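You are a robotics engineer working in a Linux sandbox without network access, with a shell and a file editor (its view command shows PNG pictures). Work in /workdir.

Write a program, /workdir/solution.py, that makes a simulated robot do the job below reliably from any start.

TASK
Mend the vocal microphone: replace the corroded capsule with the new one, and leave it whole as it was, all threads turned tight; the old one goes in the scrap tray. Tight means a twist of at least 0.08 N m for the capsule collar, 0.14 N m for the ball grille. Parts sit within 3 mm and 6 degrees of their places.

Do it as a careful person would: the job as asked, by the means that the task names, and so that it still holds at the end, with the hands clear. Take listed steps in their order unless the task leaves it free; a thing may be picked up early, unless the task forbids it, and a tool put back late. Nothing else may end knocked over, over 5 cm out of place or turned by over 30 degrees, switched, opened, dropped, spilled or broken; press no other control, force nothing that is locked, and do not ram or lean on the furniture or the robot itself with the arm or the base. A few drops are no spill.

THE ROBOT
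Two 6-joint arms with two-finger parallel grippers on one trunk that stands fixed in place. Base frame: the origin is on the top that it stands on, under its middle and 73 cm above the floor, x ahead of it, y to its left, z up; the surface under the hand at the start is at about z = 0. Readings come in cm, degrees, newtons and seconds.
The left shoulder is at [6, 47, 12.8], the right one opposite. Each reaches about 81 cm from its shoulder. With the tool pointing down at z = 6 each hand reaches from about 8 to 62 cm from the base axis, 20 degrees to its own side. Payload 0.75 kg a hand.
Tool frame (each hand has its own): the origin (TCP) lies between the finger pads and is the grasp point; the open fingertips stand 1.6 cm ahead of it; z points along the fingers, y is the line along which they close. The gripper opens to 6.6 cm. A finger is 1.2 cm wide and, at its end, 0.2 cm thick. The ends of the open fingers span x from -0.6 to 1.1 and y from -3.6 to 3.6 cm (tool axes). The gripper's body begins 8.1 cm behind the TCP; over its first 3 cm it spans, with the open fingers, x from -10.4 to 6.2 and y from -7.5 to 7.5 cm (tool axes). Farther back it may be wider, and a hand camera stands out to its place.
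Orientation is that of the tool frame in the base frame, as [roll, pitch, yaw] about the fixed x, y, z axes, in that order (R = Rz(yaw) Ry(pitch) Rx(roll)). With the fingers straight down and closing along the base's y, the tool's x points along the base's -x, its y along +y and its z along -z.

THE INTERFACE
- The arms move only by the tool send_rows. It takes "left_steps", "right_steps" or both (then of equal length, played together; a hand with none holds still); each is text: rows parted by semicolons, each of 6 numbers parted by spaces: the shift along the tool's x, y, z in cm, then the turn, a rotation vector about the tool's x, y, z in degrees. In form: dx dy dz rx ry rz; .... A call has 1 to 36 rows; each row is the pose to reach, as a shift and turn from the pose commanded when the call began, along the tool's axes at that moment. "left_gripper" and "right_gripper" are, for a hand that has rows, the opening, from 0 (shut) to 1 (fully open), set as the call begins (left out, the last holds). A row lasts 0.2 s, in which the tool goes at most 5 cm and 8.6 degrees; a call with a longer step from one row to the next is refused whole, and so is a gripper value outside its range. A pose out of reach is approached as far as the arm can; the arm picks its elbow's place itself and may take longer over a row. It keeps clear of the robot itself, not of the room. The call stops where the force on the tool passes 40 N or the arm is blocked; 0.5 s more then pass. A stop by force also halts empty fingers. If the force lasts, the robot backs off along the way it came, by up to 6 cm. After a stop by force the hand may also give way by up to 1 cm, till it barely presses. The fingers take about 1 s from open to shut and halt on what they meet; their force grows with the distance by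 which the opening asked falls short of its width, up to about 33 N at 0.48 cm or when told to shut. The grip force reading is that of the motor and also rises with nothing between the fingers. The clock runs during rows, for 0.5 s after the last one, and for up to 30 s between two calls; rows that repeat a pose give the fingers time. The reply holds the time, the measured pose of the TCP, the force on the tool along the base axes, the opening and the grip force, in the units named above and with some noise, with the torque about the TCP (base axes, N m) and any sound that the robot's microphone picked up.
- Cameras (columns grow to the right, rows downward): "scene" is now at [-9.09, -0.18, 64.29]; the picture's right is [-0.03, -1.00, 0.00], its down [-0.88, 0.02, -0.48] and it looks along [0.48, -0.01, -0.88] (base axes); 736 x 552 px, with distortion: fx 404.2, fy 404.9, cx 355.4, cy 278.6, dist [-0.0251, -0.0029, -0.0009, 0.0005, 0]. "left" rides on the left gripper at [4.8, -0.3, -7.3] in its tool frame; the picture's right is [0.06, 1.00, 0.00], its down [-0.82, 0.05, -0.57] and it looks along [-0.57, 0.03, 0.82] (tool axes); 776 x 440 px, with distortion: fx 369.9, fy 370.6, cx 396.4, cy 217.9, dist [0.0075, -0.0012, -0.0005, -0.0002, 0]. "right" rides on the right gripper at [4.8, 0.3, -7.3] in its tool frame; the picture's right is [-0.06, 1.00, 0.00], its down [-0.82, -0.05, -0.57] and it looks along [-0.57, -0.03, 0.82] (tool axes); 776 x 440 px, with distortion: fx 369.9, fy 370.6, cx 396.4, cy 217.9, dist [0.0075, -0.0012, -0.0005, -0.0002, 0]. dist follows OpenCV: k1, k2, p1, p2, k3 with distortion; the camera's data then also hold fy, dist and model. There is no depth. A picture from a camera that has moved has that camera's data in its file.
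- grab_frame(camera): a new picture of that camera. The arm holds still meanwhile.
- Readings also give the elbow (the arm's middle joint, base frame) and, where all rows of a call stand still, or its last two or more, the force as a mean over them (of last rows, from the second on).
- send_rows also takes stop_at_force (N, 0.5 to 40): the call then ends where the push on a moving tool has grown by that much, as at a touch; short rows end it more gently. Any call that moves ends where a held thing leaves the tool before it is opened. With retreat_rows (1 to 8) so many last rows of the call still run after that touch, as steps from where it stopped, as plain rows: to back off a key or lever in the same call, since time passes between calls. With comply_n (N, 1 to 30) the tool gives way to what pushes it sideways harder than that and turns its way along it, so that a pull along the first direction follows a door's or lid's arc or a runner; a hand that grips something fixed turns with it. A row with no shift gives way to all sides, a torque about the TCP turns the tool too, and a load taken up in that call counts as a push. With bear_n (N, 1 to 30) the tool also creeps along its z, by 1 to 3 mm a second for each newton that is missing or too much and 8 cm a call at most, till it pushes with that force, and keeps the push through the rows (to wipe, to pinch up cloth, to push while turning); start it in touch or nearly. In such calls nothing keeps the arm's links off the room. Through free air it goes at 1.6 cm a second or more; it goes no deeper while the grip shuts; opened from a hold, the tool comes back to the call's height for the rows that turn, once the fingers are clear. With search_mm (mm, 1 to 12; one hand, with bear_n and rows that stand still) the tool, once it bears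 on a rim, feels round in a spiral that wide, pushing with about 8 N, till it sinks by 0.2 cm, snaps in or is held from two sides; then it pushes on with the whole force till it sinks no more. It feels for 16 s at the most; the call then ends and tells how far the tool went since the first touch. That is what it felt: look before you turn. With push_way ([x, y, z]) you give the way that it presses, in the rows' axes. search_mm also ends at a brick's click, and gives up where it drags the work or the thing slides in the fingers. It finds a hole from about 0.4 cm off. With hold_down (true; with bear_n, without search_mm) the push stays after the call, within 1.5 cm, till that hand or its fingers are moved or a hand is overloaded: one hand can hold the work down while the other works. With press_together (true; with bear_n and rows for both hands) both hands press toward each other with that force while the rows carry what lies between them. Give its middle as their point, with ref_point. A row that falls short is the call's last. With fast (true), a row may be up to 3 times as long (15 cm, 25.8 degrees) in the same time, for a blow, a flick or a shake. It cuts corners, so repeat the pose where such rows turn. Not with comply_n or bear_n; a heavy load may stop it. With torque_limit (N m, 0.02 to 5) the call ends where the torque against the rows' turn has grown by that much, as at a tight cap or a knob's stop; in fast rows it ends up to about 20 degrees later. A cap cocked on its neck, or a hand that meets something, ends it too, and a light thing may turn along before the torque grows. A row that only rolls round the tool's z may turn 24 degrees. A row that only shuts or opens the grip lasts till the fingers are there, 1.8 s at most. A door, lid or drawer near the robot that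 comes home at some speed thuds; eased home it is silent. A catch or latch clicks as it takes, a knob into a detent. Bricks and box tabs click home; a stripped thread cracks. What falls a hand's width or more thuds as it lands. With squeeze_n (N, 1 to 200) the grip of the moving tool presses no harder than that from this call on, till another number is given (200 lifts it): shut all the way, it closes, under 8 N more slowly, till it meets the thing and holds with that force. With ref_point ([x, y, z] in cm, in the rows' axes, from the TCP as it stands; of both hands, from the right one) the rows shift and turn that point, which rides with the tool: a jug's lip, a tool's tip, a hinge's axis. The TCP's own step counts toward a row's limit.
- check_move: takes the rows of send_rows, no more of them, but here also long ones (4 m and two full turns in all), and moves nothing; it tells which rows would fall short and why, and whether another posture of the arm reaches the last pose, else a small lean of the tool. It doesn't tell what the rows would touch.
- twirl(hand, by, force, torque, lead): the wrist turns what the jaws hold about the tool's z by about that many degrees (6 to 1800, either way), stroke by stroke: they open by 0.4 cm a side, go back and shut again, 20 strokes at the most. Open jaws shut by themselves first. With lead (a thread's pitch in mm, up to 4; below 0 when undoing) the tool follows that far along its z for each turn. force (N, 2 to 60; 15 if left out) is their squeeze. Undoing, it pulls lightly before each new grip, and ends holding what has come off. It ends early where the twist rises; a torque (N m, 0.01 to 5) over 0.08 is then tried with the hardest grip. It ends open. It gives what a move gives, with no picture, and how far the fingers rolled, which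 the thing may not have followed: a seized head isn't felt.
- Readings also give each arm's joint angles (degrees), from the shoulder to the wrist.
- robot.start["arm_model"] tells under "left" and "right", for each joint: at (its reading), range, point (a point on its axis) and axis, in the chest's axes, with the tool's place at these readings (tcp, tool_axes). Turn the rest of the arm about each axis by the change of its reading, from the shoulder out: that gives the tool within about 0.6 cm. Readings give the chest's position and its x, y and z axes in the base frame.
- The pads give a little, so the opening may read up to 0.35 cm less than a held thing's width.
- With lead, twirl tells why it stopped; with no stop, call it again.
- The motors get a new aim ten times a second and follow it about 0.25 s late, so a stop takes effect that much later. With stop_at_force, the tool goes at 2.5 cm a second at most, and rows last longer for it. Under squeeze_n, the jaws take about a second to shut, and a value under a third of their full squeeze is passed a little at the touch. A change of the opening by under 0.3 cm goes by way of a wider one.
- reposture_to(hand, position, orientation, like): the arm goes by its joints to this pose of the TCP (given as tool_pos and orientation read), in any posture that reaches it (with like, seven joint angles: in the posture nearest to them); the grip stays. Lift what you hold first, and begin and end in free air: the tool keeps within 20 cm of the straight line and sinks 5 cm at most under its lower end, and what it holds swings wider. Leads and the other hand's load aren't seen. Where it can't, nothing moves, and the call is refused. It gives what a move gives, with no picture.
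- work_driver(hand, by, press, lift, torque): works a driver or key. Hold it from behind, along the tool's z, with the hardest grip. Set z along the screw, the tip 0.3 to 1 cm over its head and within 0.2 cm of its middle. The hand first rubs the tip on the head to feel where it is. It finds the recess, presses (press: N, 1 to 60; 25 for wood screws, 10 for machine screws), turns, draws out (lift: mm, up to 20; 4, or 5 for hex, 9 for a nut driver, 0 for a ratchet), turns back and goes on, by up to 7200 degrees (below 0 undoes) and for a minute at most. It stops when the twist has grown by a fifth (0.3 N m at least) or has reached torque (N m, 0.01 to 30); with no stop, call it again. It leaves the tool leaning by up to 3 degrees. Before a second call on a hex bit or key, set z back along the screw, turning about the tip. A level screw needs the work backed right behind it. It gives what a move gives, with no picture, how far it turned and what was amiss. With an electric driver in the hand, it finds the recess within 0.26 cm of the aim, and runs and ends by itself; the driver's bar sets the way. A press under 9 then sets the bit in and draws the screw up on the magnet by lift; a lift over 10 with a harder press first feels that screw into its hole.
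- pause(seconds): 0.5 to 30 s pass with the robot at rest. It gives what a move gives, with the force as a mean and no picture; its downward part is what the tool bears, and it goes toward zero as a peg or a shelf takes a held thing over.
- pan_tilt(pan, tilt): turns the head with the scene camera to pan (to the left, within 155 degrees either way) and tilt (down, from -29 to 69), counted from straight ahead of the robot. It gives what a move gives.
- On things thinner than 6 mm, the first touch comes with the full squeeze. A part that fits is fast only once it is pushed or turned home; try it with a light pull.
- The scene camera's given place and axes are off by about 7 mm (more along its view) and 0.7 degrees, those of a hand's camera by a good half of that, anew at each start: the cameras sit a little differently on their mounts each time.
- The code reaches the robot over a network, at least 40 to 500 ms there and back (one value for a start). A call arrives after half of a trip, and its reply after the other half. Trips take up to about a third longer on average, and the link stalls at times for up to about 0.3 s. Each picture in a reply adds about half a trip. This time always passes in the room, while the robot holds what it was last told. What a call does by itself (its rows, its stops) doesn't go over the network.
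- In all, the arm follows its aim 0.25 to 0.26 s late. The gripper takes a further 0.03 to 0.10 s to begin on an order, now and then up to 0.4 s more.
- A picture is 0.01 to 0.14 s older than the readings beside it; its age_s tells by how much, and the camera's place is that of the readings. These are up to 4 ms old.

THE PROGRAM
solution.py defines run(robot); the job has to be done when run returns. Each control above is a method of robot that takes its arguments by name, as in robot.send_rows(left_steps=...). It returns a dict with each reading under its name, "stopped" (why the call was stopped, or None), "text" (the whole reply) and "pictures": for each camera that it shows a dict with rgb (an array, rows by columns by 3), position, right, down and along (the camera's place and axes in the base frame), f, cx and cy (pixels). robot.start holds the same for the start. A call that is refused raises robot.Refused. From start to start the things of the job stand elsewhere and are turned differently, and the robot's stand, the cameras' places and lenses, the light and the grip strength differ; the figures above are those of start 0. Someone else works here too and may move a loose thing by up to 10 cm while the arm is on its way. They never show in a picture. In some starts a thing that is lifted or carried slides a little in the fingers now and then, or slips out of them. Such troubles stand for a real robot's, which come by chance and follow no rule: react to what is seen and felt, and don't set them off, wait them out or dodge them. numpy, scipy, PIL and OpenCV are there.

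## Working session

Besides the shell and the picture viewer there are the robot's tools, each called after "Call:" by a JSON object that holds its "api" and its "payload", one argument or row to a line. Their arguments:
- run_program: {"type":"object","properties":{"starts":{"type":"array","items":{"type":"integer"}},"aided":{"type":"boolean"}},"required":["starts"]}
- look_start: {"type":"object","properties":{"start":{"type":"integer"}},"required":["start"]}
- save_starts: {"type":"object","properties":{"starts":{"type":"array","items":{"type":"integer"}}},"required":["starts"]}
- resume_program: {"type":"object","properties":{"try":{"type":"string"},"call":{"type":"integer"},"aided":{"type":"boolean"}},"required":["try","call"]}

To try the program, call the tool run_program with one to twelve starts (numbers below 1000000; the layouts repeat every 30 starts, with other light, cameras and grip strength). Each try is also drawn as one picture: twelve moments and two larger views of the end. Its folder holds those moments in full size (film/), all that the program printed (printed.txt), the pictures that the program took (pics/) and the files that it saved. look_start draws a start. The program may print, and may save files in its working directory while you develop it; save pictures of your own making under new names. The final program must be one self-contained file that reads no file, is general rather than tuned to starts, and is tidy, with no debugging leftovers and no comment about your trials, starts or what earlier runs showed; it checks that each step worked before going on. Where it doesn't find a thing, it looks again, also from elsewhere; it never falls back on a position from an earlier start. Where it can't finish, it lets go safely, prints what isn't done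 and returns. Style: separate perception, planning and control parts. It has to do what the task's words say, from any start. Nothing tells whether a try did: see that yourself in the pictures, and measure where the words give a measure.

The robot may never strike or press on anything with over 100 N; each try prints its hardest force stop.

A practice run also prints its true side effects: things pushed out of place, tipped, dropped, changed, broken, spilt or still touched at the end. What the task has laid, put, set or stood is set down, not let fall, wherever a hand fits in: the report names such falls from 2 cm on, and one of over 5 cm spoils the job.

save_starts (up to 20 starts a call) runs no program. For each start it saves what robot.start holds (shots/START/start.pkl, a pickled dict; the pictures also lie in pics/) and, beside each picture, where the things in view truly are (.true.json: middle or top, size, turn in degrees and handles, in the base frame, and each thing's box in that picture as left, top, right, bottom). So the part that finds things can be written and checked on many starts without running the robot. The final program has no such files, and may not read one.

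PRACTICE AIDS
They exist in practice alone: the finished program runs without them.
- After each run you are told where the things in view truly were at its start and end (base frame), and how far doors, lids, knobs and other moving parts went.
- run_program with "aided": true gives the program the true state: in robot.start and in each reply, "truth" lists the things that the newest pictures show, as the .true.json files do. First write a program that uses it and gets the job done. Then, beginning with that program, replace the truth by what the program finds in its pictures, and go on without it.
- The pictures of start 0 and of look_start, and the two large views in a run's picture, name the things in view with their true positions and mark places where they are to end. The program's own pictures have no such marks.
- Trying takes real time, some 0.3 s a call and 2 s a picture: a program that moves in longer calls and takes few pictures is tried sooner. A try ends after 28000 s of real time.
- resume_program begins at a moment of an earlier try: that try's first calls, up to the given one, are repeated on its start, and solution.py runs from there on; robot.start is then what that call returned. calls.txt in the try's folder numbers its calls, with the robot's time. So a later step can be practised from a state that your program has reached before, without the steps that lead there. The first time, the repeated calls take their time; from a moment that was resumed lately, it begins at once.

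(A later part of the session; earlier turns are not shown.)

```bash
cd /workdir; cat src/d1_bench.py src/d2_planner.py src/e_arm.py
```

```text
# ======================================================================
# Planning: what is where
# ======================================================================

class Bench:
    """What the robot knows of the things on the table."""

    POLE = (0.0, 0.0, 3.0, 70.0)

    def __init__(self):
        self.mic = self.tray = self.stand = self.relief = self.field = None
        self.stack = [OLD, COLLAR, FILTER, GRILLE]
        self.places = {}  # roughly where each loose part is
        self.poses = {}  # exactly, where that is known

    def on_mic(self, height, heading=0.0):
        return upright(*self.mic, height, heading)

    def put(self, part, pose):
        self.places[part], self.poses[part] = part.waist_at(pose)[:2], pose

    def lose(self, part, place):
        self.take(part)
        self.places[part] = np.array(place[:2])

    def take(self, part):
        self.stack = [other for other in self.stack if other is not part]
        self.places.pop(part, None)
        self.poses.pop(part, None)

    def set_relief(self, heights):
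        self.relief = heights
        self.field = ndimage.distance_transform_edt(heights[::2, ::2, None] <= np.arange(40)) * 2 * Mapper.CELL - 0.5

    def posts(self, without=None):
        """Upright cylinders (x, y, radius, top) that enclose the things that are known."""
        posts = [self.POLE] + [(*self.mic, *ring) for ring in HOLDER]
        posts += [(*self.mic, part.shape.radius, part.home + part.shape.height) for part in self.stack if part is not without]
        for part, place in self.places.items():
            if part is without:
                continue
            if part in self.poses and tilt_of(self.poses[part]) < 20:
                posts.append((*place, part.shape.radius, self.poses[part][2, 3] + part.shape.height))
            else:
                posts.append((*place, 0.7 * max(part.shape.height, 2 * part.shape.radius), part.shape.height + 1.5))
        if self.stand is not None:
            posts.append((*self.stand, *STAND))
        if self.tray is not None:
            rim = np.linspace(self.tray, np.roll(self.tray, 1, axis=0), 8, endpoint=False).reshape(-1, 2)
            posts += [(*point, 0.5, TRAY_RIM) for point in rim]
        return np.array(posts)

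    def distances(self, points, posts):
        """How far each point is from the table and from all that stands on it."""
        aside = np.linalg.norm(points[:, None, :2] - posts[:, :2], axis=-1) - posts[:, 2]
        above = points[:, 2:] - posts[:, 3]
        apart = np.where((aside > 0) & (above > 0), np.hypot(aside, above), np.maximum(aside, above))
        nearest = np.minimum(apart.min(1), points[:, 2])
        if self.field is None:
            return nearest
        cells = (points - [*Mapper.GRID[0, 0], 0]) / (2 * Mapper.CELL)
        return np.minimum(nearest, ndimage.map_coordinates(self.field, cells.T, order=1, mode="nearest"))

    def free_places(self, without):
        """Places on the bare table, the roomiest and handiest first."""
        cells = Mapper.GRID[::2, ::2].reshape(-1, 2)
        posts = self.posts(without)
        room = (np.linalg.norm(cells[:, None] - posts[:, :2], axis=-1) - posts[:, 2]).min(1)
        room = np.minimum(room, self.field[..., 0].ravel() - 1)
        room = np.minimum(room, np.linalg.norm(cells - self.POLE[:2], axis=1) - 12)
        if self.tray is not None:
            room[np.linalg.norm(cells - self.tray.mean(0), axis=1) < 7] = 0
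        away = np.linalg.norm(cells - self.mic, axis=1)
        merit = np.minimum(room, 6.5) - 0.1 * np.abs(away - 13) - 0.15 * np.maximum(self.mic[1] - cells[:, 1], 0)
        places = []
        for i in np.argsort(-merit)[:600]:
            if room[i] > 3 and all(np.linalg.norm(cells[i] - other) > 3 for other in places):
                places.append(cells[i])
        return places


@dataclass
class Load:
    """A part in the fingers, and its pose in the tool's frame."""
    part: Part
    hold: np.ndarray

    @property
    def slant(self):
        return angle_between(self.hold[:3, 2], -UP)

    @property
    def points(self):
        ring = np.array([(1, 0), (0, 1), (-1, 0), (0, -1)])
        return apply(self.hold, [(*(way * r), z) for r, z in self.part.shape.corners[::2] for way in ring])
# ======================================================================
# Planning: grasps, views and ways
# ======================================================================

def box_points(low, high):
    """Points over the faces of a box, about 2 cm apart."""
    points = np.array(list(product(*(np.linspace(a, b, int(np.ceil((b - a) / 2.2)) + 1) for a, b in zip(low, high)))))
    return points[((points == low) | (points == high)).any(1)]


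def finger_points(opening):
    sections = np.concatenate([np.linspace(a, b, 6, endpoint=False) for a, b in zip(FINGER, FINGER[1:])])
    return np.array([(x, side * (opening / 2 + y), z) for z, back, front, thick in sections
                     for x in (back, front) for y in (0, thick) for side in (-1, 1)])


def opening_for(part):
    return min(part.width + 1.8, FULL_OPENING)


class Planner:
    """Chooses poses that the arm reaches with the hand clear of everything, and ways between them."""

    BODY = np.concatenate([box_points(*box) for box in HAND_BOXES])
    HEADINGS = range(-180, 180, 15)
    STANDOFF = 6.0
    STROKE = 180.0
    OPEN_AIR = (18.0, 22.0)

    def __init__(self, rig, bench):
        self.rig, self.bench = rig, bench

    def posture(self, pose, seed=None):
        """Joint angles, well within their ranges, that reach a pose; or None."""
        chain = self.rig.chain
        if seed is None:
            seed = np.array([-bearing(pose[:3, 3] - 15 * pose[:3, 2] - chain.points[0]), 10, 70, 0, 90, 0])
            seed += chain.roll * bearing(self.rig.tool(seed)[:3, :3].T @ pose[:3, 0])
        joints = self.rig.joints_for(pose, seed)
        if joints is None or (joints < chain.limits[:, 0] + 4).any() or (joints > chain.limits[:, 1] - 4).any():
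            return None
        return joints if joints[4] > 12 and joints[2] < 160 else None

    def _gaps(self, joints, tips, posts):
        """The least distances that the fingers, and the rest of the hand and forearm, keep."""
        tool, axes, _ = self.rig.chain.links(joints + self.rig.offsets)
        forearm = self.bench.distances(np.linspace(axes[2], axes[4], 8), posts).min() - 4
        body = self.bench.distances(apply(tool, self.BODY), posts).min()
        return self.bench.distances(apply(tool, tips), posts).min(), min(body, forearm)

    def _room(self, poses, tips, posts):
        """1 if a series of poses has all the room that is wished for, 0 where it touches, less if out of reach."""
        room, joints = 1.0, None
        for pose in poses:
            joints = self.posture(pose, joints)
            if joints is None:
                return -np.inf
            fingers, body = self._gaps(joints, tips, posts)
            room = min(room, fingers / 0.25, body / 2.0)
        return room

    def _choose(self, options, opening, without=None):
        """Of options (cost, poses, result), the result that is cheapest once lack of room is charged."""
        tips, posts = finger_points(opening), self.bench.posts(without)
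        best, least = None, np.inf
        for cost, poses, result in sorted(options, key=lambda option: option[0]):
            if cost >= least:
                break
            room = self._room(poses, tips, posts)
            if room > 0.1 and cost + 60 * (1 - room) < least:
                best, least = result, cost + 60 * (1 - room)
        return best

    def _turning(self, pose):
        """A small charge for poses that turn the wrist far from the middle of its range."""
        middle = bearing(pose[:3, 3] - self.rig.chain.points[0])
        return 0.04 * abs(wrapped(bearing(pose[:3, 1]) - 90 - middle))

    @staticmethod
    def grip_on(part, pose, axes, depth):
        """The tool's pose with the part's waist between the pads, and the load that this gives."""
        tool = frame(part.waist_at(pose) - axes @ (PAD_MIDDLE, 0, depth), axes)
        way = axes.T @ pose[:3, 2]
        turned = rotation((0, np.degrees(np.arctan2(-way[0], -way[2])), 0)) @ FINGERS_DOWN
        return tool, Load(part, frame((PAD_MIDDLE, 0, depth), turned) @ frame(-UP * part.waist))

    def grasp(self, part, pose):
        """The tool's axes and the depth for the grasp that lies most nearly along the part's axis."""
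        lying = abs(pose[2, 2]) < 0.8
        headings = bearing(pose[:3, 2]) + np.array([0, 180]) if lying else self.HEADINGS
        options = []
        for heading, lean, depth in product(headings, range(-48, 49, 6), {part.depth, max(part.depth, 1.0), 1.2}):
            axes = tool_axes(heading, lean)
            tool, load = self.grip_on(part, pose, axes, depth)
            poses = [tool, tool @ frame(-UP * self.STANDOFF), shifted(tool, UP * 4)]
            options.append((load.slant + 25 * (depth - part.depth) + self._turning(tool), poses, (axes, depth)))
        return self._choose(options, opening_for(part), part)

    def fitting(self, load):
        """The heading at which the load can be lowered onto the microphone."""
        options = []
        for heading in self.HEADINGS:
            poses = [self.bench.on_mic(height, heading) @ inverse(load.hold) for height in (load.part.seat, load.part.entry + 2)]
            options.append((self._turning(poses[0]), poses, heading))
        return self._choose(options, opening_for(load.part))

    def laying(self, load, place, floor, tilts):
        """The load's pose for setting it down; tilts maps those at which it may rest to their costs."""
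        options = []
        for heading, tilt in product(self.HEADINGS, tilts):
            pose = load.part.resting(place, floor, heading, tilt)
            tool = pose @ inverse(load.hold)
            lean = angle_between(tool[:3, 2], -UP)
            facing = abs(pose[:2, 2] @ unit(self.rig.chain.points[0, :2] - place) - abs(np.sin(np.radians(tilt))))
            if lean < 60:
                poses = [tool, shifted(tool, UP * 5)]
                options.append((tilts[tilt] + 0.3 * lean + 10 * facing + self._turning(tool), poses, pose))
        return self._choose(options, opening_for(load.part))

    def parking(self, load):
        """The pose, on a free place and as upright as can be, at which to set the load down."""
        places = self.bench.free_places(load.part)
        for tilts in ({0: 0}, {load.part.lying: 0, -load.part.lying: 0}, {180: 0}):
            for place in places:
                pose = self.laying(load, place, 0.0, tilts)
                if pose is not None:
                    return pose
        return None

    def screwing(self, part, foot, heading):
        """The tool's pose for rolling a part on the microphone. The pads reach only just past the axis of the roll."""
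        return self.bench.on_mic(foot + part.waist + part.depth, heading) @ frame(axes=FINGERS_DOWN) @ frame((-0.1, 0, 0))

    def stroke(self, part):
        """The heading at which a tightening stroke begins."""
        options = [(self._turning(self.screwing(part, part.home, heading - self.STROKE / 2)),
                    [self.screwing(part, part.home, heading - turn) for turn in np.linspace(0, self.STROKE, 10)], heading)
                   for heading in self.HEADINGS]
        return self._choose(options, opening_for(part), part)

    def viewpoint(self, point, distance, earlier=(), without=None):
        """A pose from which the camera sees a point, from another side than the earlier poses do."""
        posts, options = self.bench.posts(without), []
        sight = self.rig.mount[:3, :3] @ unit((0, -0.12, 1))
        for heading, lean in product(self.HEADINGS, (0, 12, -12, 24)):
            axes = tool_axes(heading, lean)
            line = point - np.outer(np.arange(4.0, distance), axes @ sight)
            tool = frame(point - axes @ (distance * sight + self.rig.mount[:3, 3]), axes)
            alike = sum(np.exp(-(angle_between(axes @ sight, other[:3, :3] @ sight) / 25) ** 2) for other in earlier)
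            hidden = max(0.0, 1.5 - self.bench.distances(line, posts).min())
            options.append((0.3 * abs(lean) + self._turning(tool) + 40 * alike + 25 * hidden, [tool, shifted(tool, -UP)], tool))
        return self._choose(options, FULL_OPENING)

    def way(self, start, pose, opening, load=None):
        """Joint angles to pass through, from start to a pose; None if there is no clear way."""
        goal = self.posture(pose)
        if goal is None:
            return None
        tips, posts = finger_points(opening), self.bench.posts()
        if load:
            tips = np.r_[tips, load.points]
        ends = [min(self._gaps(joints, tips, posts)) for joints in (start, goal)]
        best, most = None, -0.5
        for way in self._ways(start, goal):
            spare = np.inf
            for joints in (q for a, b in zip(way, way[1:])
                           for q in np.linspace(a, b, int(np.abs((b - a) * [2, 2, 2, 1, 1, 0.5]).max() / 4) + 2)):
                wanted = min(2.0, *(gap + 0.05 * np.abs(joints - end).max() for gap, end in zip(ends, (start, goal))))
                spare = min(spare, min(self._gaps(joints, tips, posts)) - wanted)
                if spare < most:
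                    break
            if spare > -0.1:
                return way[1:]
            if spare > most:
                best, most = way[1:], spare
        return best

    def _ways(self, start, goal):
        """Ways up, over and down, the plainest first; the last turn the wrist in open air."""
        for detour, height, level in product((False, True), (0, 8, 12, 16, 20, 23, 25, 27), (False, True)):
            up, down = ([end, *self._climb(end, height, level)] for end in (start, goal))
            if not detour:
                yield up + down[::-1]
            elif (middle := self.posture(frame((*self.OPEN_AIR, max(height, 12)), FINGERS_DOWN))) is not None:
                yield up + [np.r_[middle[:5], end[5]] for end in (start, goal)] + down[::-1]

    def _climb(self, joints, height, level):
        """Postures that take the hand straight up to a height and, if asked, point it down there."""
        tool, steps = self.rig.tool(joints), []
        poses = [shifted(tool, UP * rise) for rise in np.arange(height - tool[2, 3], 0.5, -5)[::-1]]
        if level:
            poses.append(frame((*tool[:2, 3], max(height, tool[2, 3])), tool_axes(bearing(tool[:3, 1]) - 90)))
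        for pose in poses:
            found = self.posture(pose, joints)
            if found is not None:
                steps.append(found)
        return steps
# ======================================================================
# Control: the arm
# ======================================================================

class Arm:
    """Moves the left arm to true poses, in spite of its joints' offsets, softness and friction."""

    # How far each joint trails its command because of friction, in degrees.
    BAND = np.array([0.11, 0.38, 0.32, 0.04, 0.15, 0.06])

    def __init__(self, robot, rig):
        self.robot, self.rig = robot, rig
        self._take(robot.start)
        self.aim, self.sag = self.joints.copy(), np.zeros(6)

    def _take(self, reply):
        self.reply = reply
        rough = np.array(reply["left_joint angles"], float)[Chain.JOINTS]
        fine = self.rig.chain.solve(read_pose(reply), rough)
        self.joints = rough if fine is None else fine

    @property
    def pose(self):
        return self.rig.tool(self.joints)

    @property
    def width(self):
        return float(self.reply["left_gripper_width"])

    @property
    def force(self):
        return np.array(self.reply["left_ft_force"], float)

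    @property
    def twist(self):
        """The torque against a roll of the tool in the way that tightens."""
        return float(-np.array(self.reply["left_ft_torque"]) @ self.pose[:3, 2])

    def _send(self, aims, **options):
        """Sends joint aims as rows. Tells why the arm stopped, if it did."""
        forward = self.rig.chain.forward
        for first in range(0, len(aims), 36):
            batch, origin = aims[first:first + 36], inverse(forward(self.aim))
            rows = [np.r_[step[:3, 3], rotation_vector(step[:3, :3])] for step in (origin @ forward(aim) for aim in batch)]
            text = "; ".join(" ".join(f"{value:.4f}" for value in row) for row in rows)
            self._take(self.robot.send_rows(left_steps=text, **options))
            stopped = self.reply["stopped"]
            if stopped:
                self.aim = self._aim_after(stopped, [self.aim, *batch])
                return stopped
            self.aim = np.array(batch[-1])
            if np.abs(self.aim - self.joints - self.sag).max() > 8:
                self.aim = self.joints.copy()
                return "the arm fell short"
        return None

    def _aim_after(self, stop, aims):
        """A stop leaves the command either on the rows' line or at the measured pose."""
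        if "line" not in stop:
            return self.joints.copy()
        line = np.concatenate([np.linspace(a, b, 12) for a, b in zip(aims, aims[1:])])
        return line[np.abs(line - self.joints - self.sag).sum(1).argmin()]

    def _rows(self, start, end):
        """Joint aims that cut a move into rows which are short enough."""
        count = 1
        while True:
            aims = np.linspace(start, end, count + 1)
            poses = [self.rig.chain.forward(aim) for aim in aims]
            moves = np.array([difference(a, b) for a, b in zip(poses, poses[1:])])
            excess = max(np.linalg.norm(moves[:, :3], axis=1).max() / 3, np.linalg.norm(moves[:, 3:], axis=1).max() / 8,
                         np.abs(aims[1] - aims[0]).max() / 8)
            if excess <= 1:
                return list(aims[1:])
            count = int(np.ceil(count * excess))

    def _move(self, way, rest=0):
        """Passes through joint angles, leading each joint by as much as it will trail."""
        aims, last = [self.aim], self.joints
        for joints in way:
            aims += self._rows(aims[-1], joints + self.sag + self.BAND * np.tanh((joints - last) / 0.08))
            last = joints
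        stopped = self._send(aims[1:] + aims[-1:] * rest)
        if stopped:
            raise Setback(stopped)

    def _learn(self, before, joints):
        """Updates the joints' sag from where a move has left them."""
        lag, moved = self.aim - joints, np.clip((joints - before) / 0.15, -1, 1)
        held = np.clip(self.sag, lag - self.BAND, lag + self.BAND)
        self.sag += 0.6 * (held + np.abs(moved) * (lag - self.BAND * np.sign(moved) - held) - self.sag)

    def _joints_for(self, pose):
        joints = self.rig.joints_for(pose, self.joints)
        if joints is None:
            raise Setback("a pose is out of reach")
        return joints

    def travel(self, way):
        before = way[-2] if len(way) > 1 else self.joints
        self._move(way, rest=2)
        self._learn(before, self.joints)

    def settle(self, pose, tolerance=0.08):
        """Corrects the tool's pose in free air till it is within a tolerance."""
        for _ in range(10):
            error = difference(self.pose, pose)
            if np.hypot(*error[:2]) < tolerance and abs(error[2]) < tolerance + 0.04 and np.abs(error[3:]).max() < 0.7:
                return
            before = self.joints
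            self._move([self._joints_for(pose)])
            self._learn(before, self.joints)

    def creep(self, pose, step=0.5, give=0.35, force=12.0):
        """Goes straight to a pose in short steps. Gives up, and tells so, where something holds the
        tool back by more than give or with more than force."""
        shift = pose[:3, 3] - self.pose[:3, 3]
        way, count = unit(shift), int(np.ceil(np.linalg.norm(shift) / step))
        idle = None
        for left in range(count - 1, -1, -1):
            goal, before = shifted(pose, -shift * left / count), self.joints
            self._move([self._joints_for(goal)])
            short = (goal[:3, 3] - self.pose[:3, 3]) @ way
            idle = -self.force @ way if idle is None else idle
            if short > give or -self.force @ way - idle > force:
                return False
            self._learn(before, self._joints_for(shifted(self.pose, way * max(short - 0.1, 0))))
        return True

    def relax(self):
        """Takes the push off the tool."""
        self._move([self.joints])

    def grip(self, opening, squeeze=200):
        stopped = self._send([self.aim] * 2, left_gripper=opening / FULL_OPENING, squeeze_n=squeeze)
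        if stopped:
            raise Setback(stopped)

    def roll(self, angle, step=20.0, **options):
        """Rolls the tool about its z, the way that tightens if the angle is positive. Tells if it was stopped."""
        turns = np.linspace(0, angle, int(np.ceil(abs(angle) / step)) + 1)[1:]
        return self._send([self.aim + self.rig.chain.roll * turn for turn in turns], **options)

    def wait(self, seconds):
        self._take(self.robot.pause(seconds=seconds))

    def look(self):
        return View(self.robot.grab_frame(camera="left")["pictures"]["left"], self.rig, self.joints, self.width)
```

```bash
cd /workdir; cat src/f_job.py
```

```text
# ======================================================================
# Control: the job
# ======================================================================

class Hand:
    """The arm's moves and looks, with a record of what it holds and of what it has seen."""

    # Poses (TCP, heading, lean) that together show the table in front of the robot from all sides.
    SWEEP = (((21, 30, 26), 0, 20), ((12, 22, 25), 10, 25), ((16, 15, 24), 70, 10), ((14, 8, 24), 0, 15),
             ((20, 2, 24), -35, 0), ((20, 1, 24), -90, 0), ((18, 16, 25), -75, 18), ((26, 8, 24), -140, 0),
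             ((26, 19, 24), -185, 10), ((22, 30, 24), -110, 15), ((17, 28, 24), -45, -15))

    def __init__(self, robot):
        self.rig, self.bench = Rig(robot.start), Bench()
        self.arm, self.planner = Arm(robot, self.rig), Planner(self.rig, self.bench)
        self.mapper = self.load = None

    def go(self, pose):
        way = None if pose is None else self.planner.way(self.arm.joints, pose, self.arm.width, self.load)
        if way is None:
            raise Setback("there is no clear way")
        self.arm.travel(way)

    def sweep(self, turn=0.0):
        views = []
        for position, heading, lean in self.SWEEP:
            pose = frame(position, tool_axes(heading + turn, lean))
            joints = self.planner.posture(pose)
            way = [joints] if self.bench.mic is None else self.planner.way(self.arm.joints, pose, self.arm.width, self.load)
            if joints is not None and way is not None:
                self.arm.travel(way)
                views.append(self.arm.look())
        return views

    def look_at(self, point, distance, count, without=None):
        """Views of a point from different sides."""
        views = []
        for _ in range(count):
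            self.go(self.planner.viewpoint(np.array(point), distance, [view.tool for view in views], without))
            views.append(self.arm.look())
        return views

    def survey(self):
        """Calibrates the arm and its camera, and finds the things on the table."""
        bench, calibration = self.bench, Calibration(self.rig)
        for turn in (0, 15, -15):
            for view in self.sweep(turn):
                calibration.add(view)
            calibration.by_features()
            self.mapper = Mapper(calibration.views)
            bench.mic = find_microphone(self.mapper, calibration.views)
            if bench.mic is not None:
                break
        else:
            raise Setback("the microphone wasn't found")
        for heading in (-170, -100, -10, 80):
            pose = bench.on_mic(22.5, heading) @ frame(axes=FINGERS_DOWN)
            way = self.planner.way(self.arm.joints, pose, FULL_OPENING)
            if way is not None:
                self.arm.travel(way)
                calibration.add(self.arm.look())
        bench.mic = calibration.by_edges(bench.mic)
        self.chart(calibration.views)

    def chart(self, views):
        bench, mapper = self.bench, self.mapper
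        bench.tray = mapper.tray(views)
        known = mapper.near(bench.mic, 8)
        if bench.tray is not None:
            known |= mapper.near(bench.tray.mean(0), 9)
        relief = mapper.relief(views) * ~known
        open_table = ndimage.maximum_filter(relief, 7) < 9
        for spot, _ in mapper.spots(views, NEW.colour, 1.0, 2.0, ndimage.minimum_filter(relief, 3) < 9, 1):
            bench.places[NEW] = spot
            known |= mapper.near(spot, 2)
            relief *= ~mapper.near(spot, 3)
        for spot, merit in mapper.spots(views, "hole", 0.5, STAND[1], open_table & ~known & mapper.near(bench.mic, 28), 1):
            bench.stand = spot if merit > 0.2 else None
        bench.set_relief(relief)

    def on_microphone(self, without=None):
        """The shapes and poses of the handle and of what is on it."""
        return [(HANDLE, self.bench.on_mic(0))] + [(part.shape, self.bench.on_mic(part.home))
                                                   for part in self.bench.stack if part is not without]

    def spots(self, part, views, within=True):
        """Likely places of a loose part."""
        allowed = (ndimage.minimum_filter(self.bench.relief, 5) < 9) & ~self.mapper.near(self.bench.mic, 2) & within
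        for other, pose in self.bench.poses.items():
            if other is not part:
                allowed &= ~self.mapper.near(other.waist_at(pose), other.shape.radius + 0.5)
        return [spot for spot, _ in self.mapper.spots(views, part.colour, part.shape.radius, 0.55 * part.shape.height, allowed)]

    def inspect(self, part, place):
        """Looks closely at a place; tells the part's pose if it rests there or near by."""
        for _ in range(2):
            self.bench.places[part] = place
            views = self.look_at((*place, 1.5), 19, 2, part)
            spots = self.spots(part, views, self.mapper.near(place, 9))
            for spot in spots[:2]:
                if np.linalg.norm(spot - place) < 4:
                    pose, support = find_resting(part, spot, views, self.on_microphone())
                    if support > SEEN:
                        return pose
            if not spots or np.linalg.norm(spots[0] - place) < 4:
                break
            place = spots[0]
        return None

    def find(self, part):
        """Finds a loose part: where it was last, else around there, else anywhere on the table."""
        last = self.bench.places.get(part)
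        searches = [self.sweep, lambda: self.sweep(15)]
        if last is not None:
            searches = [None, lambda: self.look_at((*last, 1.5), 28, 3, part)] + searches
        for search in searches:
            for spot in self.spots(part, search()) if search else [last]:
                try:
                    pose = self.inspect(part, spot)
                except Setback:
                    continue
                if pose is not None:
                    self.bench.put(part, pose)
                    return
        self.bench.take(part)
        raise Setback(f"the {part.name} wasn't found")

    def find_tray(self):
        bench = self.bench
        searches = [self.sweep, lambda: self.sweep(15)]
        if bench.tray is not None:
            last = bench.tray.mean(0)
            searches.insert(0, lambda: self.look_at((*last, 1.0), 26, 2))
        for search in searches:
            views = search()
            tray = self.mapper.tray(views)
            if tray is not None:
                bench.tray = tray
                return views
        raise Setback("the scrap tray wasn't found")

    def check_load(self):
        """Sees how the part lies in the fingers."""
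        part = self.load.part
        if self.arm.width < part.width - 0.7:
            raise Setback(f"the {part.name} isn't in the fingers")
        hold, support = find_held(self.load, self.arm.look())
        if support > SEEN:
            self.load.hold = hold
        return support > SEEN

    def pick(self, part, pose):
        """Takes up a part from the table or from the microphone."""
        arm, bench, planner = self.arm, self.bench, self.planner
        grasp = planner.grasp(part, pose)
        if grasp is None:
            raise Setback(f"the {part.name} can't be reached")
        tool, load = planner.grip_on(part, pose, *grasp)
        self.go(tool @ frame(-UP * planner.STANDOFF))
        if part not in bench.stack:
            pose, support = find_again(part, pose, [arm.look()], self.on_microphone())
            if support < SEEN:
                bench.lose(part, bench.places[part])
                raise Setback(f"the {part.name} isn't where it was")
            bench.put(part, pose)
            tool, load = planner.grip_on(part, pose, *grasp)
        self.reach(part, tool)
        self.lift(load)

    def reach(self, part, tool):
        """Brings the open fingers around a part."""
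        self.arm.grip(opening_for(part))
        self.arm.settle(tool @ frame(-UP * (self.planner.STANDOFF - 1)), 0.2)
        if not self.arm.creep(tool, 0.7, 0.45):
            self.bench.poses.pop(part, None)
            raise Setback(f"the fingers met something beside the {part.name}")
        self.arm.settle(tool)

    def close_on(self, part):
        self.arm.grip(0, part.squeeze)
        if not -0.4 < self.arm.width - part.width < 0.4:
            self.bench.poses.pop(part, None)
            raise Setback(f"the fingers didn't close on the {part.name}")

    def lift(self, load):
        """Shuts the fingers on a part and lifts it clear."""
        arm, part = self.arm, load.part
        self.close_on(part)
        start = arm.pose
        foot = (start @ load.hold)[:3, 3]
        rise = part.entry + 2 - foot[2] if np.linalg.norm(foot[:2] - self.bench.mic) < 1.5 and foot[2] > 10 else 4.0
        if part in self.bench.stack and not arm.creep(shifted(start, UP * 1.2), 0.4, 0.7, 18):
            arm.relax()
            return
        self.load = load
        self.bench.take(part)
        arm.creep(shifted(start, UP * rise), 0.5, 0.9, 18)
        self.check_load()

    def release(self, part):
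        self.arm.relax()
        self.load = None
        self.arm.grip(opening_for(part))

    def withdraw(self):
        """Draws the open fingers straight back, and opens them wide."""
        self.arm.creep(self.arm.pose @ frame(-UP * self.planner.STANDOFF), 1.0, 1.5, 25)
        self.arm.grip(FULL_OPENING)

    def set_down(self, pose):
        """Lowers the load to a pose and lets it go there."""
        arm, load = self.arm, self.load
        self.go(shifted(pose @ inverse(load.hold), UP * 5))
        self.check_load()
        tool = pose @ inverse(load.hold)
        arm.settle(shifted(tool, UP * 4), 0.2)
        arm.creep(shifted(tool, UP * 1.0), 0.7, 0.45)
        if arm.pose[2, 3] < tool[2, 3] + 1.3:
            arm.creep(shifted(tool, -UP * 0.6), 0.3, 0.25, 8)
        if arm.pose[2, 3] > tool[2, 3] + 0.6:
            arm.creep(shifted(tool, UP * 5), 0.7, 1.0)
            self.bench.stand = load.part.waist_at(pose)[:2]
            raise Setback(f"something is in the way of the {load.part.name}")
        self.release(load.part)
        self.bench.put(load.part, pose)
        self.withdraw()

    def slide_on(self, miss):
        """Lowers the load onto the microphone, aiming off by miss. Tells if it went down to its seat."""
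        arm, load, part = self.arm, self.load, self.load.part
        heading = self.planner.fitting(load)

        def tool_at(height):
            return shifted(self.bench.on_mic(height, heading) @ inverse(load.hold), [*miss, 0])

        self.go(tool_at(part.entry + 2))
        if not self.check_load():
            raise Setback(f"the {part.name} isn't seen in the fingers")
        arm.settle(tool_at(part.entry + 1.2), 0.15)
        arm.creep(tool_at(part.entry + 0.25), 0.4)
        arm.settle(tool_at(part.entry + 0.25), 0.05)
        arm.creep(tool_at(part.seat - 0.9), 0.3, 0.55)
        if (arm.pose @ load.hold)[2, 3] < part.seat + 0.2:
            return True
        arm.relax()
        arm.creep(tool_at(part.entry + 2), 0.5, 0.9, 18)
        return False

    def begin_stroke(self, part, foot, heading):
        tool = self.planner.screwing(part, foot, heading)
        self.arm.grip(min(part.width + 1.2, FULL_OPENING))
        goal = self.planner.posture(tool)
        stopped = self.arm.roll((goal - self.arm.joints) @ self.rig.chain.roll + 1e-3)
        if stopped:
            raise Setback(stopped)
        self.arm.settle(tool)
        self.close_on(part)

    def unscrew(self, part):
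        """Turns a part till its thread lets go, and lifts it off."""
        arm, planner = self.arm, self.planner
        heading = planner.stroke(part)
        if heading is None:
            raise Setback(f"the hand has no room to turn the {part.name}")
        tool = planner.screwing(part, part.home, heading - planner.STROKE)
        self.go(shifted(tool, UP * planner.STANDOFF))
        self.reach(part, tool)
        needed = THREAD_TURNS * 360 / planner.STROKE
        for stroke in range(int(3 * needed)):
            self.begin_stroke(part, part.home + (part.seat - part.home) * min(stroke / needed, 1), heading - planner.STROKE)
            stopped = arm.roll(-planner.STROKE)
            if stopped:
                raise Setback(stopped)
            if stroke >= needed:
                arm.grip(min(part.width + 1.2, FULL_OPENING))
                tool, load = planner.grip_on(part, self.bench.on_mic(part.seat), tool_axes(heading), part.depth)
                arm.settle(tool)
                self.lift(load)
                if self.load:
                    return
        raise Setback(f"the {part.name} doesn't come off")

    def tighten(self, part):
        """Turns a part, with the open fingers around it, till its thread has met the shoulder."""
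        arm, planner = self.arm, self.planner
        heading, needed, rising = planner.stroke(part), THREAD_TURNS * 360 / planner.STROKE, False
        for stroke in range(int(2.5 * needed)):
            self.begin_stroke(part, part.seat - (part.seat - part.home) * min(stroke / needed, 1), heading)
            start, slack = arm.aim, 0
            while (left := planner.STROKE - (arm.aim - start) @ self.rig.chain.roll) > 2:
                if not rising:
                    rising, slack = bool(arm.roll(left, 8, torque_limit=0.08)), 0
                    continue
                arm.roll(2.5)
                if arm.twist > part.twist:
                    arm.grip(opening_for(part))
                    return
                slack = slack + 1 if arm.twist < 0.08 else 0
                rising = slack < 5
        raise Setback(f"the thread of the {part.name} doesn't take")


class Job:
    """Takes the microphone apart, scraps the old capsule and builds it up with the new one."""

    PATIENCE = 25

    def __init__(self, robot):
        self.hand = Hand(robot)
        self.bench, self.arm, self.planner = self.hand.bench, self.hand.arm, self.hand.planner
        self.scrapped, self.unsecured, self.misses = False, None, 0

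    def run(self):
        self.hand.survey()
        for _ in range(self.PATIENCE):
            try:
                while not self.step():
                    pass
                return
            except Setback as setback:
                print("Setback:", setback)
                self.recover()
        raise Setback("too many setbacks")

    def step(self):
        """Does the next thing that is due. Tells if the job is done."""
        hand, stack = self.hand, self.bench.stack
        if hand.load:
            self.deliver(hand.load)
        elif OLD in stack:
            self.take_off(stack[-1])
        elif not self.scrapped:
            self.fetch(OLD)
        elif self.unsecured:
            self.secure(self.unsecured)
        elif len(stack) < len(MENDED):
            self.fetch(MENDED[len(stack)])
        else:
            return self.check_scrap()
        return False

    def take_off(self, part):
        if part is OLD:
            self.hand.find_tray()
        if part.twist:
            self.hand.unscrew(part)
        else:
            self.hand.pick(part, self.bench.on_mic(part.home))
        if not self.hand.load:
            raise Setback(f"the {part.name} is stuck")

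    def fetch(self, part):
        if part not in self.bench.poses:
            self.hand.find(part)
        self.hand.pick(part, self.bench.poses[part])

    def deliver(self, load):
        stack, part = self.bench.stack, load.part
        due = self.scrapped and OLD not in stack and part is MENDED[len(stack)]
        if part is OLD:
            self.scrap(load)
        elif due and load.slant < part.slant and self.planner.fitting(load) is not None:
            self.fit(part)
        else:
            self.park(load)

    def park(self, load):
        pose = self.planner.parking(load)
        if pose is None:
            raise Setback(f"there is no place for the {load.part.name}")
        self.hand.set_down(pose)

    def scrap(self, load):
        tilts = {tilt: 0.2 * abs(tilt) for tilt in range(-180, 180, 10)}
        pose = self.planner.laying(load, self.bench.tray.mean(0), TRAY_FLOOR, tilts)
        if pose is None:
            raise Setback("the scrap tray can't be reached")
        self.hand.set_down(pose)
        self.bench.lose(OLD, self.bench.places[OLD])
        self.check_scrap()

    def check_scrap(self):
        """Sees whether the corroded capsule is in the tray."""
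        views = self.hand.find_tray()
        self.scrapped = self.hand.mapper.holds(views, self.bench.tray)
        if not self.scrapped:
            raise Setback("the corroded capsule isn't in the tray")
        return True

    def fit(self, part):
        turn = np.radians(137.5 * self.misses)
        miss = np.array([np.cos(turn), np.sin(turn)]) * (0.1 if self.misses > 1 else 0)
        if not self.hand.slide_on(miss):
            self.misses += 1
            raise Setback(f"the {part.name} didn't slide on")
        self.misses = 0
        self.hand.release(part)
        self.hand.withdraw()
        self.bench.stack.append(part)
        self.unsecured = part

    def secure(self, part):
        """Sees that a part which was put on sits right, and screws it down if it has a thread."""
        hand, planner = self.hand, self.planner
        self.check_seat(part, part.seat)
        if part.twist:
            tool = planner.screwing(part, part.seat, planner.stroke(part))
            hand.go(shifted(tool, UP * planner.STANDOFF))
            hand.reach(part, tool)
            hand.tighten(part)
            hand.withdraw()
            self.check_seat(part, part.home)
        self.unsecured = None

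    def check_seat(self, part, height):
        hand = self.hand
        views = hand.look_at((*self.bench.mic, part.home + part.waist), 14, 2, part)
        pose, support = find_on_microphone(part, self.bench.on_mic(height), views, hand.on_microphone(part))
        if support < SEEN or pose[2, 3] > height + 0.2 or tilt_of(pose) > 5:
            raise Setback(f"the {part.name} doesn't sit right")

    def recover(self):
        """Gets the hand clear after a setback, and notes what it has lost."""
        hand, arm = self.hand, self.arm
        arm.wait(1.5)
        if hand.load and arm.width < hand.load.part.width - 0.7:
            self.bench.lose(hand.load.part, arm.pose[:2, 3])
            hand.load = None
        if not hand.load:
            arm.grip(min(arm.width + 1.5, FULL_OPENING))
            if self.bench.distances(arm.pose[None, :3, 3], self.bench.posts())[0] < 4:
                hand.withdraw()
            arm.grip(FULL_OPENING)


def run(robot):
    job = Job(robot)
    try:
        job.run()
    except Setback as setback:
        print("Not done:", setback)
```

```bash
cd /workdir; cat dev/tail.py dev/head.py build.sh; cat runs/028_start0/printed.txt
```

```text
# ---------------------------------------------------------------- dev instrumentation
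import time as _time, traceback as _tb
np.set_printoptions(precision=2,suppress=True,linewidth=220)
_S=dict(log=[],views=[],fits=[],depth=0,truth={})
class _Rec:
    def __init__(s,robot): s._r=robot; s.start=robot.start; s.Refused=robot.Refused; s.n=0
    def __getattr__(s,n):
        def f(**k):
            r=getattr(s._r,n)(**k); s.n+=1
            if n=='grab_frame': _S['pic']=r['pictures'].get('left'); _S['truth']={t['name']:t for t in r.get('truth',[])}
            elif 'left_tool_pos' in r:
                A=_S['job'].arm; _S['log'].append((s.n,n,{a:b for a,b in k.items() if a!='left_steps'},r['left_tool_pos'],r['left_orientation'],r['left_joint angles'],r['left_ft_force'],r['left_ft_torque'],r['left_gripper_width'],r['stopped'],r['t'],A.aim.copy()))
                if r['stopped']: _p('STOP',r['stopped'][:230])
                extra=[l for l in r['text'].split('\n') if any(w in l for w in ('sound','thud','click','crack','heard'))]
                if extra: _p('SOUND',extra)
            return r
        return f
def _p(*a): print(f"{_S['rec'].n:4d}"+' '*_S['depth'],*a)
def _fmt(a):
    if isinstance(a,Part): return a.name.split()[-1] if a not in (OLD,NEW) else a.name.split()[0]
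    if isinstance(a,Load): return _fmt(a.part)+'@'+_fmt(a.hold)
    if isinstance(a,np.ndarray) and a.shape==(4,4): return f'{a[:3,3]}z{a[:3,2]}'
    if isinstance(a,(tuple,list)) and len(a)<5 and not any(isinstance(x,(View,Lathe,tuple)) for x in a): return '('+' '.join(_fmt(x) for x in a)+')'
    if isinstance(a,(float,np.floating)): return f'{a:.2f}'
    if isinstance(a,(np.ndarray,int,bool,np.bool_,str,type(None))): return str(a).replace('\n','')
    return '.'
def _trace(cls,*names):
    for n in names:
        def w(s,*a,_f=getattr(cls,n),_n=n,**k):
            _p(_n,*map(_fmt,a)); _S['depth']+=1
            try: return _f(s,*a,**k)
            finally: _S['depth']-=1
        setattr(cls,n,w)
def _result(cls,*names):
    for n in names:
        def w(s,*a,_f=getattr(cls,n),_n=n,**k):
            t=_time.process_time(); r=_f(s,*a,**k); _p(_n,'->',_fmt(r),'%.1fs'%(_time.process_time()-t)); return r
        setattr(cls,n,w)
_trace(Job,*[n for n in 'take_off fetch park scrap fit secure recover check_scrap'.split() if hasattr(Job,n)])
_trace(Hand,*[n for n in 'find inspect pick set_down slide_on unscrew tighten sweep'.split() if hasattr(Hand,n)])
_result(Planner,'stroke','fitting','parking'); _result(Mapper,'holds')
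def _look(s,_f=Arm.look):
    v=_f(s); v.number=len(_S['views']); p=_S['pic']; v.truth=_S['truth']
    _S['views'].append(dict(pic={**p,'rgb':None},call=_S['rec'].n,joints=s.joints,width=s.width,truth=_S['truth'])); return v
Arm.look=_look
def _true(name,views):
    t=next((v.truth[name] for v in views[::-1] if name in v.truth),None); m=_S.get('mic_true')
    if t is None or m is None or 'centre' not in t: return None
    o=np.array([6,47.]); a=bearing(_S['job'].bench.mic-o)-bearing(m-o)
    return (np.r_[o+rotation(UP*a)[:2,:2]@(np.array(t['centre'][:2])-o),t['centre'][2]],t.get('tilt'))
def _fit(n):
    f=globals()[n]
    def w(*a,**k):
        t=_time.process_time(); pose,sup=f(*a,**k); part=a[0].part if isinstance(a[0],Load) else a[0]; views=[a[1]] if n=='find_held' else a[2]
        world=views[0].tool@pose if n=='find_held' else pose; tr=_true(part.name,views)
        _S['fits'].append(dict(kind=n,part=part.name,views=[v.number for v in views],pose=world,support=sup,true=tr,stack=[p.name for p in _S['job'].bench.stack],call=_S['rec'].n))
        _p(n,_fmt(part),_fmt(pose),'sup %.2f'%sup,'' if tr is None else f'err{apply(world,UP*part.shape.height/2)-tr[0]} tilt {tilt_of(world):.0f}/{tr[1]}','%.1fs'%(_time.process_time()-t)); return pose,sup
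    globals()[n]=w
for _n in ('find_resting','find_again','find_on_microphone','find_held'): _fit(_n)
def _chart(s,views,_f=Hand.chart):
    _f(s,views); b=s.bench; t=next((v.truth['ball grille'] for v in views if 'ball grille' in v.truth),None)
    if t: _S['mic_true']=np.array(t['centre'][:2])
    _p('mic',b.mic,'errors',s.rig.errors,'tray',None if b.tray is None else b.tray.mean(0),'stand',b.stand,'new',b.places.get(NEW))
Hand.chart=_chart
def _creep(s,pose,*a,_f=Arm.creep,**k):
    n=_S['rec'].n; z=s.pose[2,3]; r=_f(s,pose,*a,**k); e=difference(pose,s.pose)
    if VERBOSE or not r: _p(' creep',f'{z:.2f}->{pose[2,3]:.2f}',r,'err',e[:3],'F',s.force,'n',_S['rec'].n-n)
    return r
Arm.creep=_creep
def _settle(s,pose,*a,_f=Arm.settle,**k):
    n=_S['rec'].n; _f(s,pose,*a,**k); n=_S['rec'].n-n
    if n>5 or VERBOSE>1: _p(' settle',difference(pose,s.pose),'n',n)
Arm.settle=_settle
def _roll(s,angle,*a,_f=Arm.roll,**k):
    q=s.joints; r=_f(s,angle,*a,**k)
    if 0<angle<3: _S.setdefault('tw',[]).append(round(s.twist,2))
    elif k and VERBOSE: _p(' roll %.0f did %.0f twist %.2f w %.2f'%(angle,(s.joints-q)@s.rig.chain.roll,s.twist,s.width),s.pose[:3,3])
    return r
Arm.roll=_roll
def _tight(s,*a,_f=Hand.tighten):
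    try: return _f(s,*a)
    finally: _p(' twists',_S.pop('tw',None))
Hand.tighten=_tight
VERBOSE=1
_run=run
def _init(s,robot,_f=Job.__init__): _S['job']=s; _f(s,robot)
Job.__init__=_init
def run(robot):
    _S['rec']=_Rec(robot); t=_time.time()
    try: _run(_S['rec'])
    except Exception: print(_tb.format_exc())
    J=_S['job']; _p('END real %.0fs cpu %.0fs'%(_time.time()-t,_time.process_time()),[_fmt(p) for p in J.bench.stack],J.scrapped)
    st={k:v for k,v in robot.start.items() if k!='pictures'}; st['pictures']={'left':{**robot.start['pictures']['left'],'rgb':None}}
    pickle.dump(dict(start=st,log=_S['log'],views=_S['views'],fits=_S['fits'],errors=J.hand.rig.errors,mic=J.bench.mic,relief=J.bench.relief,tray=J.bench.tray,wood=J.hand.mapper and J.hand.mapper.wood),open('log.pkl','wb'))
import pickle
from dataclasses import dataclass
from functools import cached_property
from itertools import product

import cv2
import numpy as np
from scipy import ndimage
from scipy.optimize import least_squares
from scipy.spatial.transform import Rotation


#!/bin/bash
# dev build: sources + instrumentation (+ extra files)
cd /workdir; { cat dev/head.py; for f in src/*.py; do cat $f; echo; echo; done; cat dev/tail.py "$@"; } > solution.py; python3 -m py_compile solution.py && python3 -m pyflakes solution.py 2>/dev/null | head
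   0 sweep 0
  30 mic [20.2   0.04] errors [-0.08 -0.26 -0.25 -0.84  0.58  0.33 -0.28 -0.15 -0.02  0.26  0.13] tray [ 19.33 -13.81] stand [17.5 13. ] new [20.5 18.5]
  30 take_off grille
  30  unscrew grille
  30   stroke -> 15 0.0s
  40    creep 20.43->15.58 True err [-0.02  0.01 -0.14] F [ 2.1 -7.   0.9] n 7
  82    creep 15.85->17.05 True err [-0.01 -0.02 -0.14] F [-1.   2.9 -3.5] n 3
  94    creep 16.91->22.73 True err [-0.02 -0.04  0.02] F [-2.5  9.7 -4.7] n 12
  95   find_held grille [ 0.44 -0.03  3.36]z[ 0.01  0.01 -1.  ] sup 0.75 err[-0.05 -0.08  0.06] tilt 1/0 0.4s
  95 park grille@[ 0.44 -0.03  3.36]z[ 0.01  0.01 -1.  ]
  95  parking -> [27. 11.  0.]z[0. 0. 1.] 0.1s
  95  set_down [27. 11.  0.]z[0. 0. 1.]
  97   find_held grille [ 0.43 -0.05  3.36]z[ 0.01  0.01 -1.  ] sup 0.67 err[ 0.11 -0.14  0.11] tilt 0/0 0.4s
 103    creep 7.50->4.36 True err [-0.05 -0.01  0.01] F [ 1.2 -1.2  1.4] n 5
 108    creep 4.37->2.76 False err [-0.01 -0.03  0.62] F [-0.6  1.4 12.3] n 5
 117    creep 3.37->9.37 True err [-0.    0.05 -0.34] F [ 0.  -0.7 -3.5] n 7
 118 take_off filter
 118  pick filter [20.2   0.04 14.45]z[0. 0. 1.]
 129    creep 21.25->16.25 True err [-0.04  0.02  0.04] F [ 1.1 -4.9  1.6] n 8
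 133    creep 16.30->17.50 True err [ 0.05  0.04 -0.19] F [-2.3  5.1 -3.6] n 3
 139    creep 17.31->20.25 True err [ 0.07 -0.06 -0.29] F [-0.2  3.2 -2.7] n 6
 140   find_held filter [ 0.42 -0.01  1.98]z[ 0.03  0.   -1.  ] sup 0.77 err[ 0.02 -0.12 -0.09] tilt 1/1 0.2s
 140 park filter@[ 0.42 -0.01  1.98]z[ 0.03  0.   -1.  ]
 140  parking -> [32.  2.  0.]z[0. 0. 1.] 0.1s
 140  set_down [32.  2.  0.]z[0. 0. 1.]
 142   find_held filter [ 0.41 -0.01  1.97]z[ 0.03  0.01 -1.  ] sup 0.71 err[ 0.03 -0.09 -0.1 ] tilt 1/1 0.2s
 148    creep 6.16->2.96 True err [-0.04  0.01 -0.  ] F [ 0.2 -1.4  2.6] n 5
 153    creep 2.95->1.36 False err [-0.06 -0.13  0.56] F [-3.3  5.5  5.2] n 5
 162    creep 1.85->7.85 True err [ 0.05  0.07 -0.71] F [ 1.  -0.2 -3.4] n 7
 163 take_off collar
 163  unscrew collar
 163   stroke -> 15 0.0s
 174    creep 20.05->14.95 True err [-0.03  0.03  0.05] F [ 0.  -3.9  2.4] n 8
 222    creep 15.41->16.61 True err [-0.01 -0.   -0.07] F [-1.1  1.5 -3.7] n 3
 230    creep 16.54->20.25 True err [-0.04  0.01 -0.08] F [-2.7  7.8 -3.8] n 8
 231   find_held collar [ 0.36 -0.01  2.25]z[-0.05 -0.01 -1.  ] sup 0.47 err[ 0.12 -0.08 -0.31] tilt 3/0 0.2s
 231 park collar@[ 0.36 -0.01  2.25]z[-0.05 -0.01 -1.  ]
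 231  parking -> [ 8. 17.  0.]z[0. 0. 1.] 0.1s
 231  set_down [ 8. 17.  0.]z[0. 0. 1.]
 233   find_held collar [ 0.07 -0.02  2.53]z[ 0.04  0.01 -1.  ] sup 0.54 err[ 0.21 -0.29 -0.61] tilt 5/4 0.2s
 239    creep 6.51->3.52 True err [ 0.06  0.03 -0.02] F [ 0.3 -0.9  2.6] n 5
 245    creep 3.50->1.92 True err [-0.05  0.08  0.02] F [-1.3  5.4  4.5] n 6
 254    creep 1.91->7.91 True err [-0.04 -0.05 -0.1 ] F [-0.2 -1.3 -3.9] n 7
 255 take_off corroded
 259  pick corroded [20.2   0.04 12.5 ]z[0. 0. 1.]
 269    creep 20.65->15.80 True err [-0.01  0.06  0.08] F [ 0.6 -1.1  2.7] n 7
 271   SOUND ['heard: pop']
 273    creep 15.71->16.91 True err [ 0.04 -0.    0.1 ] F [-1.9  7.8 -3. ] n 3
 278    creep 17.01->19.10 True err [ 0.01  0.03 -0.05] F [-3.   8.7 -3.4] n 5
 279   find_held corroded [ 0.37 -0.    3.38]z[-0. -0. -1.] sup 0.66 err[ 0.   -0.11 -0.11] tilt 1/0 0.3s
 279 scrap corroded@[ 0.37 -0.    3.38]z[-0. -0. -1.]
 279  set_down [ 19.53 -14.7    0.55]z[-0.09  0.33  0.94]
 281   find_held corroded [0.39 0.01 3.42]z[-0.02 -0.   -1.  ] sup 0.66 err[ 0.05 -0.1  -0.1 ] tilt 19/20 0.2s
 287    creep 7.74->4.88 False err [-0.06 -0.05  1.79] F [ 0.9 -4.9  1.7] n 3
 291    creep 6.68->8.88 True err [-0.09  0.15 -0.24] F [ 0.6 -2.3 -4.5] n 4
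Setback: something is in the way of the corroded capsule
 291 recover
 292 scrap corroded@[0.39 0.01 3.42]z[-0.02 -0.   -1.  ]
Setback: the scrap tray can't be reached
 292 recover
 293 scrap corroded@[0.39 0.01 3.42]z[-0.02 -0.   -1.  ]
Setback: the scrap tray can't be reached
 293 recover
 294 scrap corroded@[0.39 0.01 3.42]z[-0.02 -0.   -1.  ]
Setback: the scrap tray can't be reached
 294 recover
 295 scrap corroded@[0.39 0.01 3.42]z[-0.02 -0.   -1.  ]
Setback: the scrap tray can't be reached
 295 recover
 296 scrap corroded@[0.39 0.01 3.42]z[-0.02 -0.   -1.  ]
Setback: the scrap tray can't be reached
 296 recover
 297 scrap corroded@[0.39 0.01 3.42]z[-0.02 -0.   -1.  ]
Setback: the scrap tray can't be reached
 297 recover
 298 scrap corroded@[0.39 0.01 3.42]z[-0.02 -0.   -1.  ]
Setback: the scrap tray can't be reached
 298 recover
 299 scrap corroded@[0.39 0.01 3.42]z[-0.02 -0.   -1.  ]
Setback: the scrap tray can't be reached
 299 recover
 300 scrap corroded@[0.39 0.01 3.42]z[-0.02 -0.   -1.  ]
Setback: the scrap tray can't be reached
 300 recover
 301 scrap corroded@[0.39 0.01 3.42]z[-0.02 -0.   -1.  ]
Setback: the scrap tray can't be reached
 301 recover
 302 scrap corroded@[0.39 0.01 3.42]z[-0.02 -0.   -1.  ]
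Setback: the scrap tray can't be reached
 302 recover
 303 scrap corroded@[0.39 0.01 3.42]z[-0.02 -0.   -1.  ]
Setback: the scrap tray can't be reached
 303 recover
 304 scrap corroded@[0.39 0.01 3.42]z[-0.02 -0.   -1.  ]
Setback: the scrap tray can't be reached
 304 recover
 305 scrap corroded@[0.39 0.01 3.42]z[-0.02 -0.   -1.  ]
Setback: the scrap tray can't be reached
 305 recover
 306 scrap corroded@[0.39 0.01 3.42]z[-0.02 -0.   -1.  ]
Setback: the scrap tray can't be reached
 306 recover
 307 scrap corroded@[0.39 0.01 3.42]z[-0.02 -0.   -1.  ]
Setback: the scrap tray can't be reached
 307 recover
 308 scrap corroded@[0.39 0.01 3.42]z[-0.02 -0.   -1.  ]
Setback: the scrap tray can't be reached
 308 recover
 309 scrap corroded@[0.39 0.01 3.42]z[-0.02 -0.   -1.  ]
Setback: the scrap tray can't be reached
 309 recover
 310 scrap corroded@[0.39 0.01 3.42]z[-0.02 -0.   -1.  ]
Setback: the scrap tray can't be reached
 310 recover
 311 scrap corroded@[0.39 0.01 3.42]z[-0.02 -0.   -1.  ]
Setback: the scrap tray can't be reached
 311 recover
 312 scrap corroded@[0.39 0.01 3.42]z[-0.02 -0.   -1.  ]
Setback: the scrap tray can't be reached
 312 recover
 313 scrap corroded@[0.39 0.01 3.42]z[-0.02 -0.   -1.  ]
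Setback: the scrap tray can't be reached
 313 recover
 314 scrap corroded@[0.39 0.01 3.42]z[-0.02 -0.   -1.  ]
Setback: the scrap tray can't be reached
 314 recover
 315 scrap corroded@[0.39 0.01 3.42]z[-0.02 -0.   -1.  ]
Setback: the scrap tray can't be reached
 315 recover
Not done: too many setbacks
 316 END real 545s cpu 90s [] False
```

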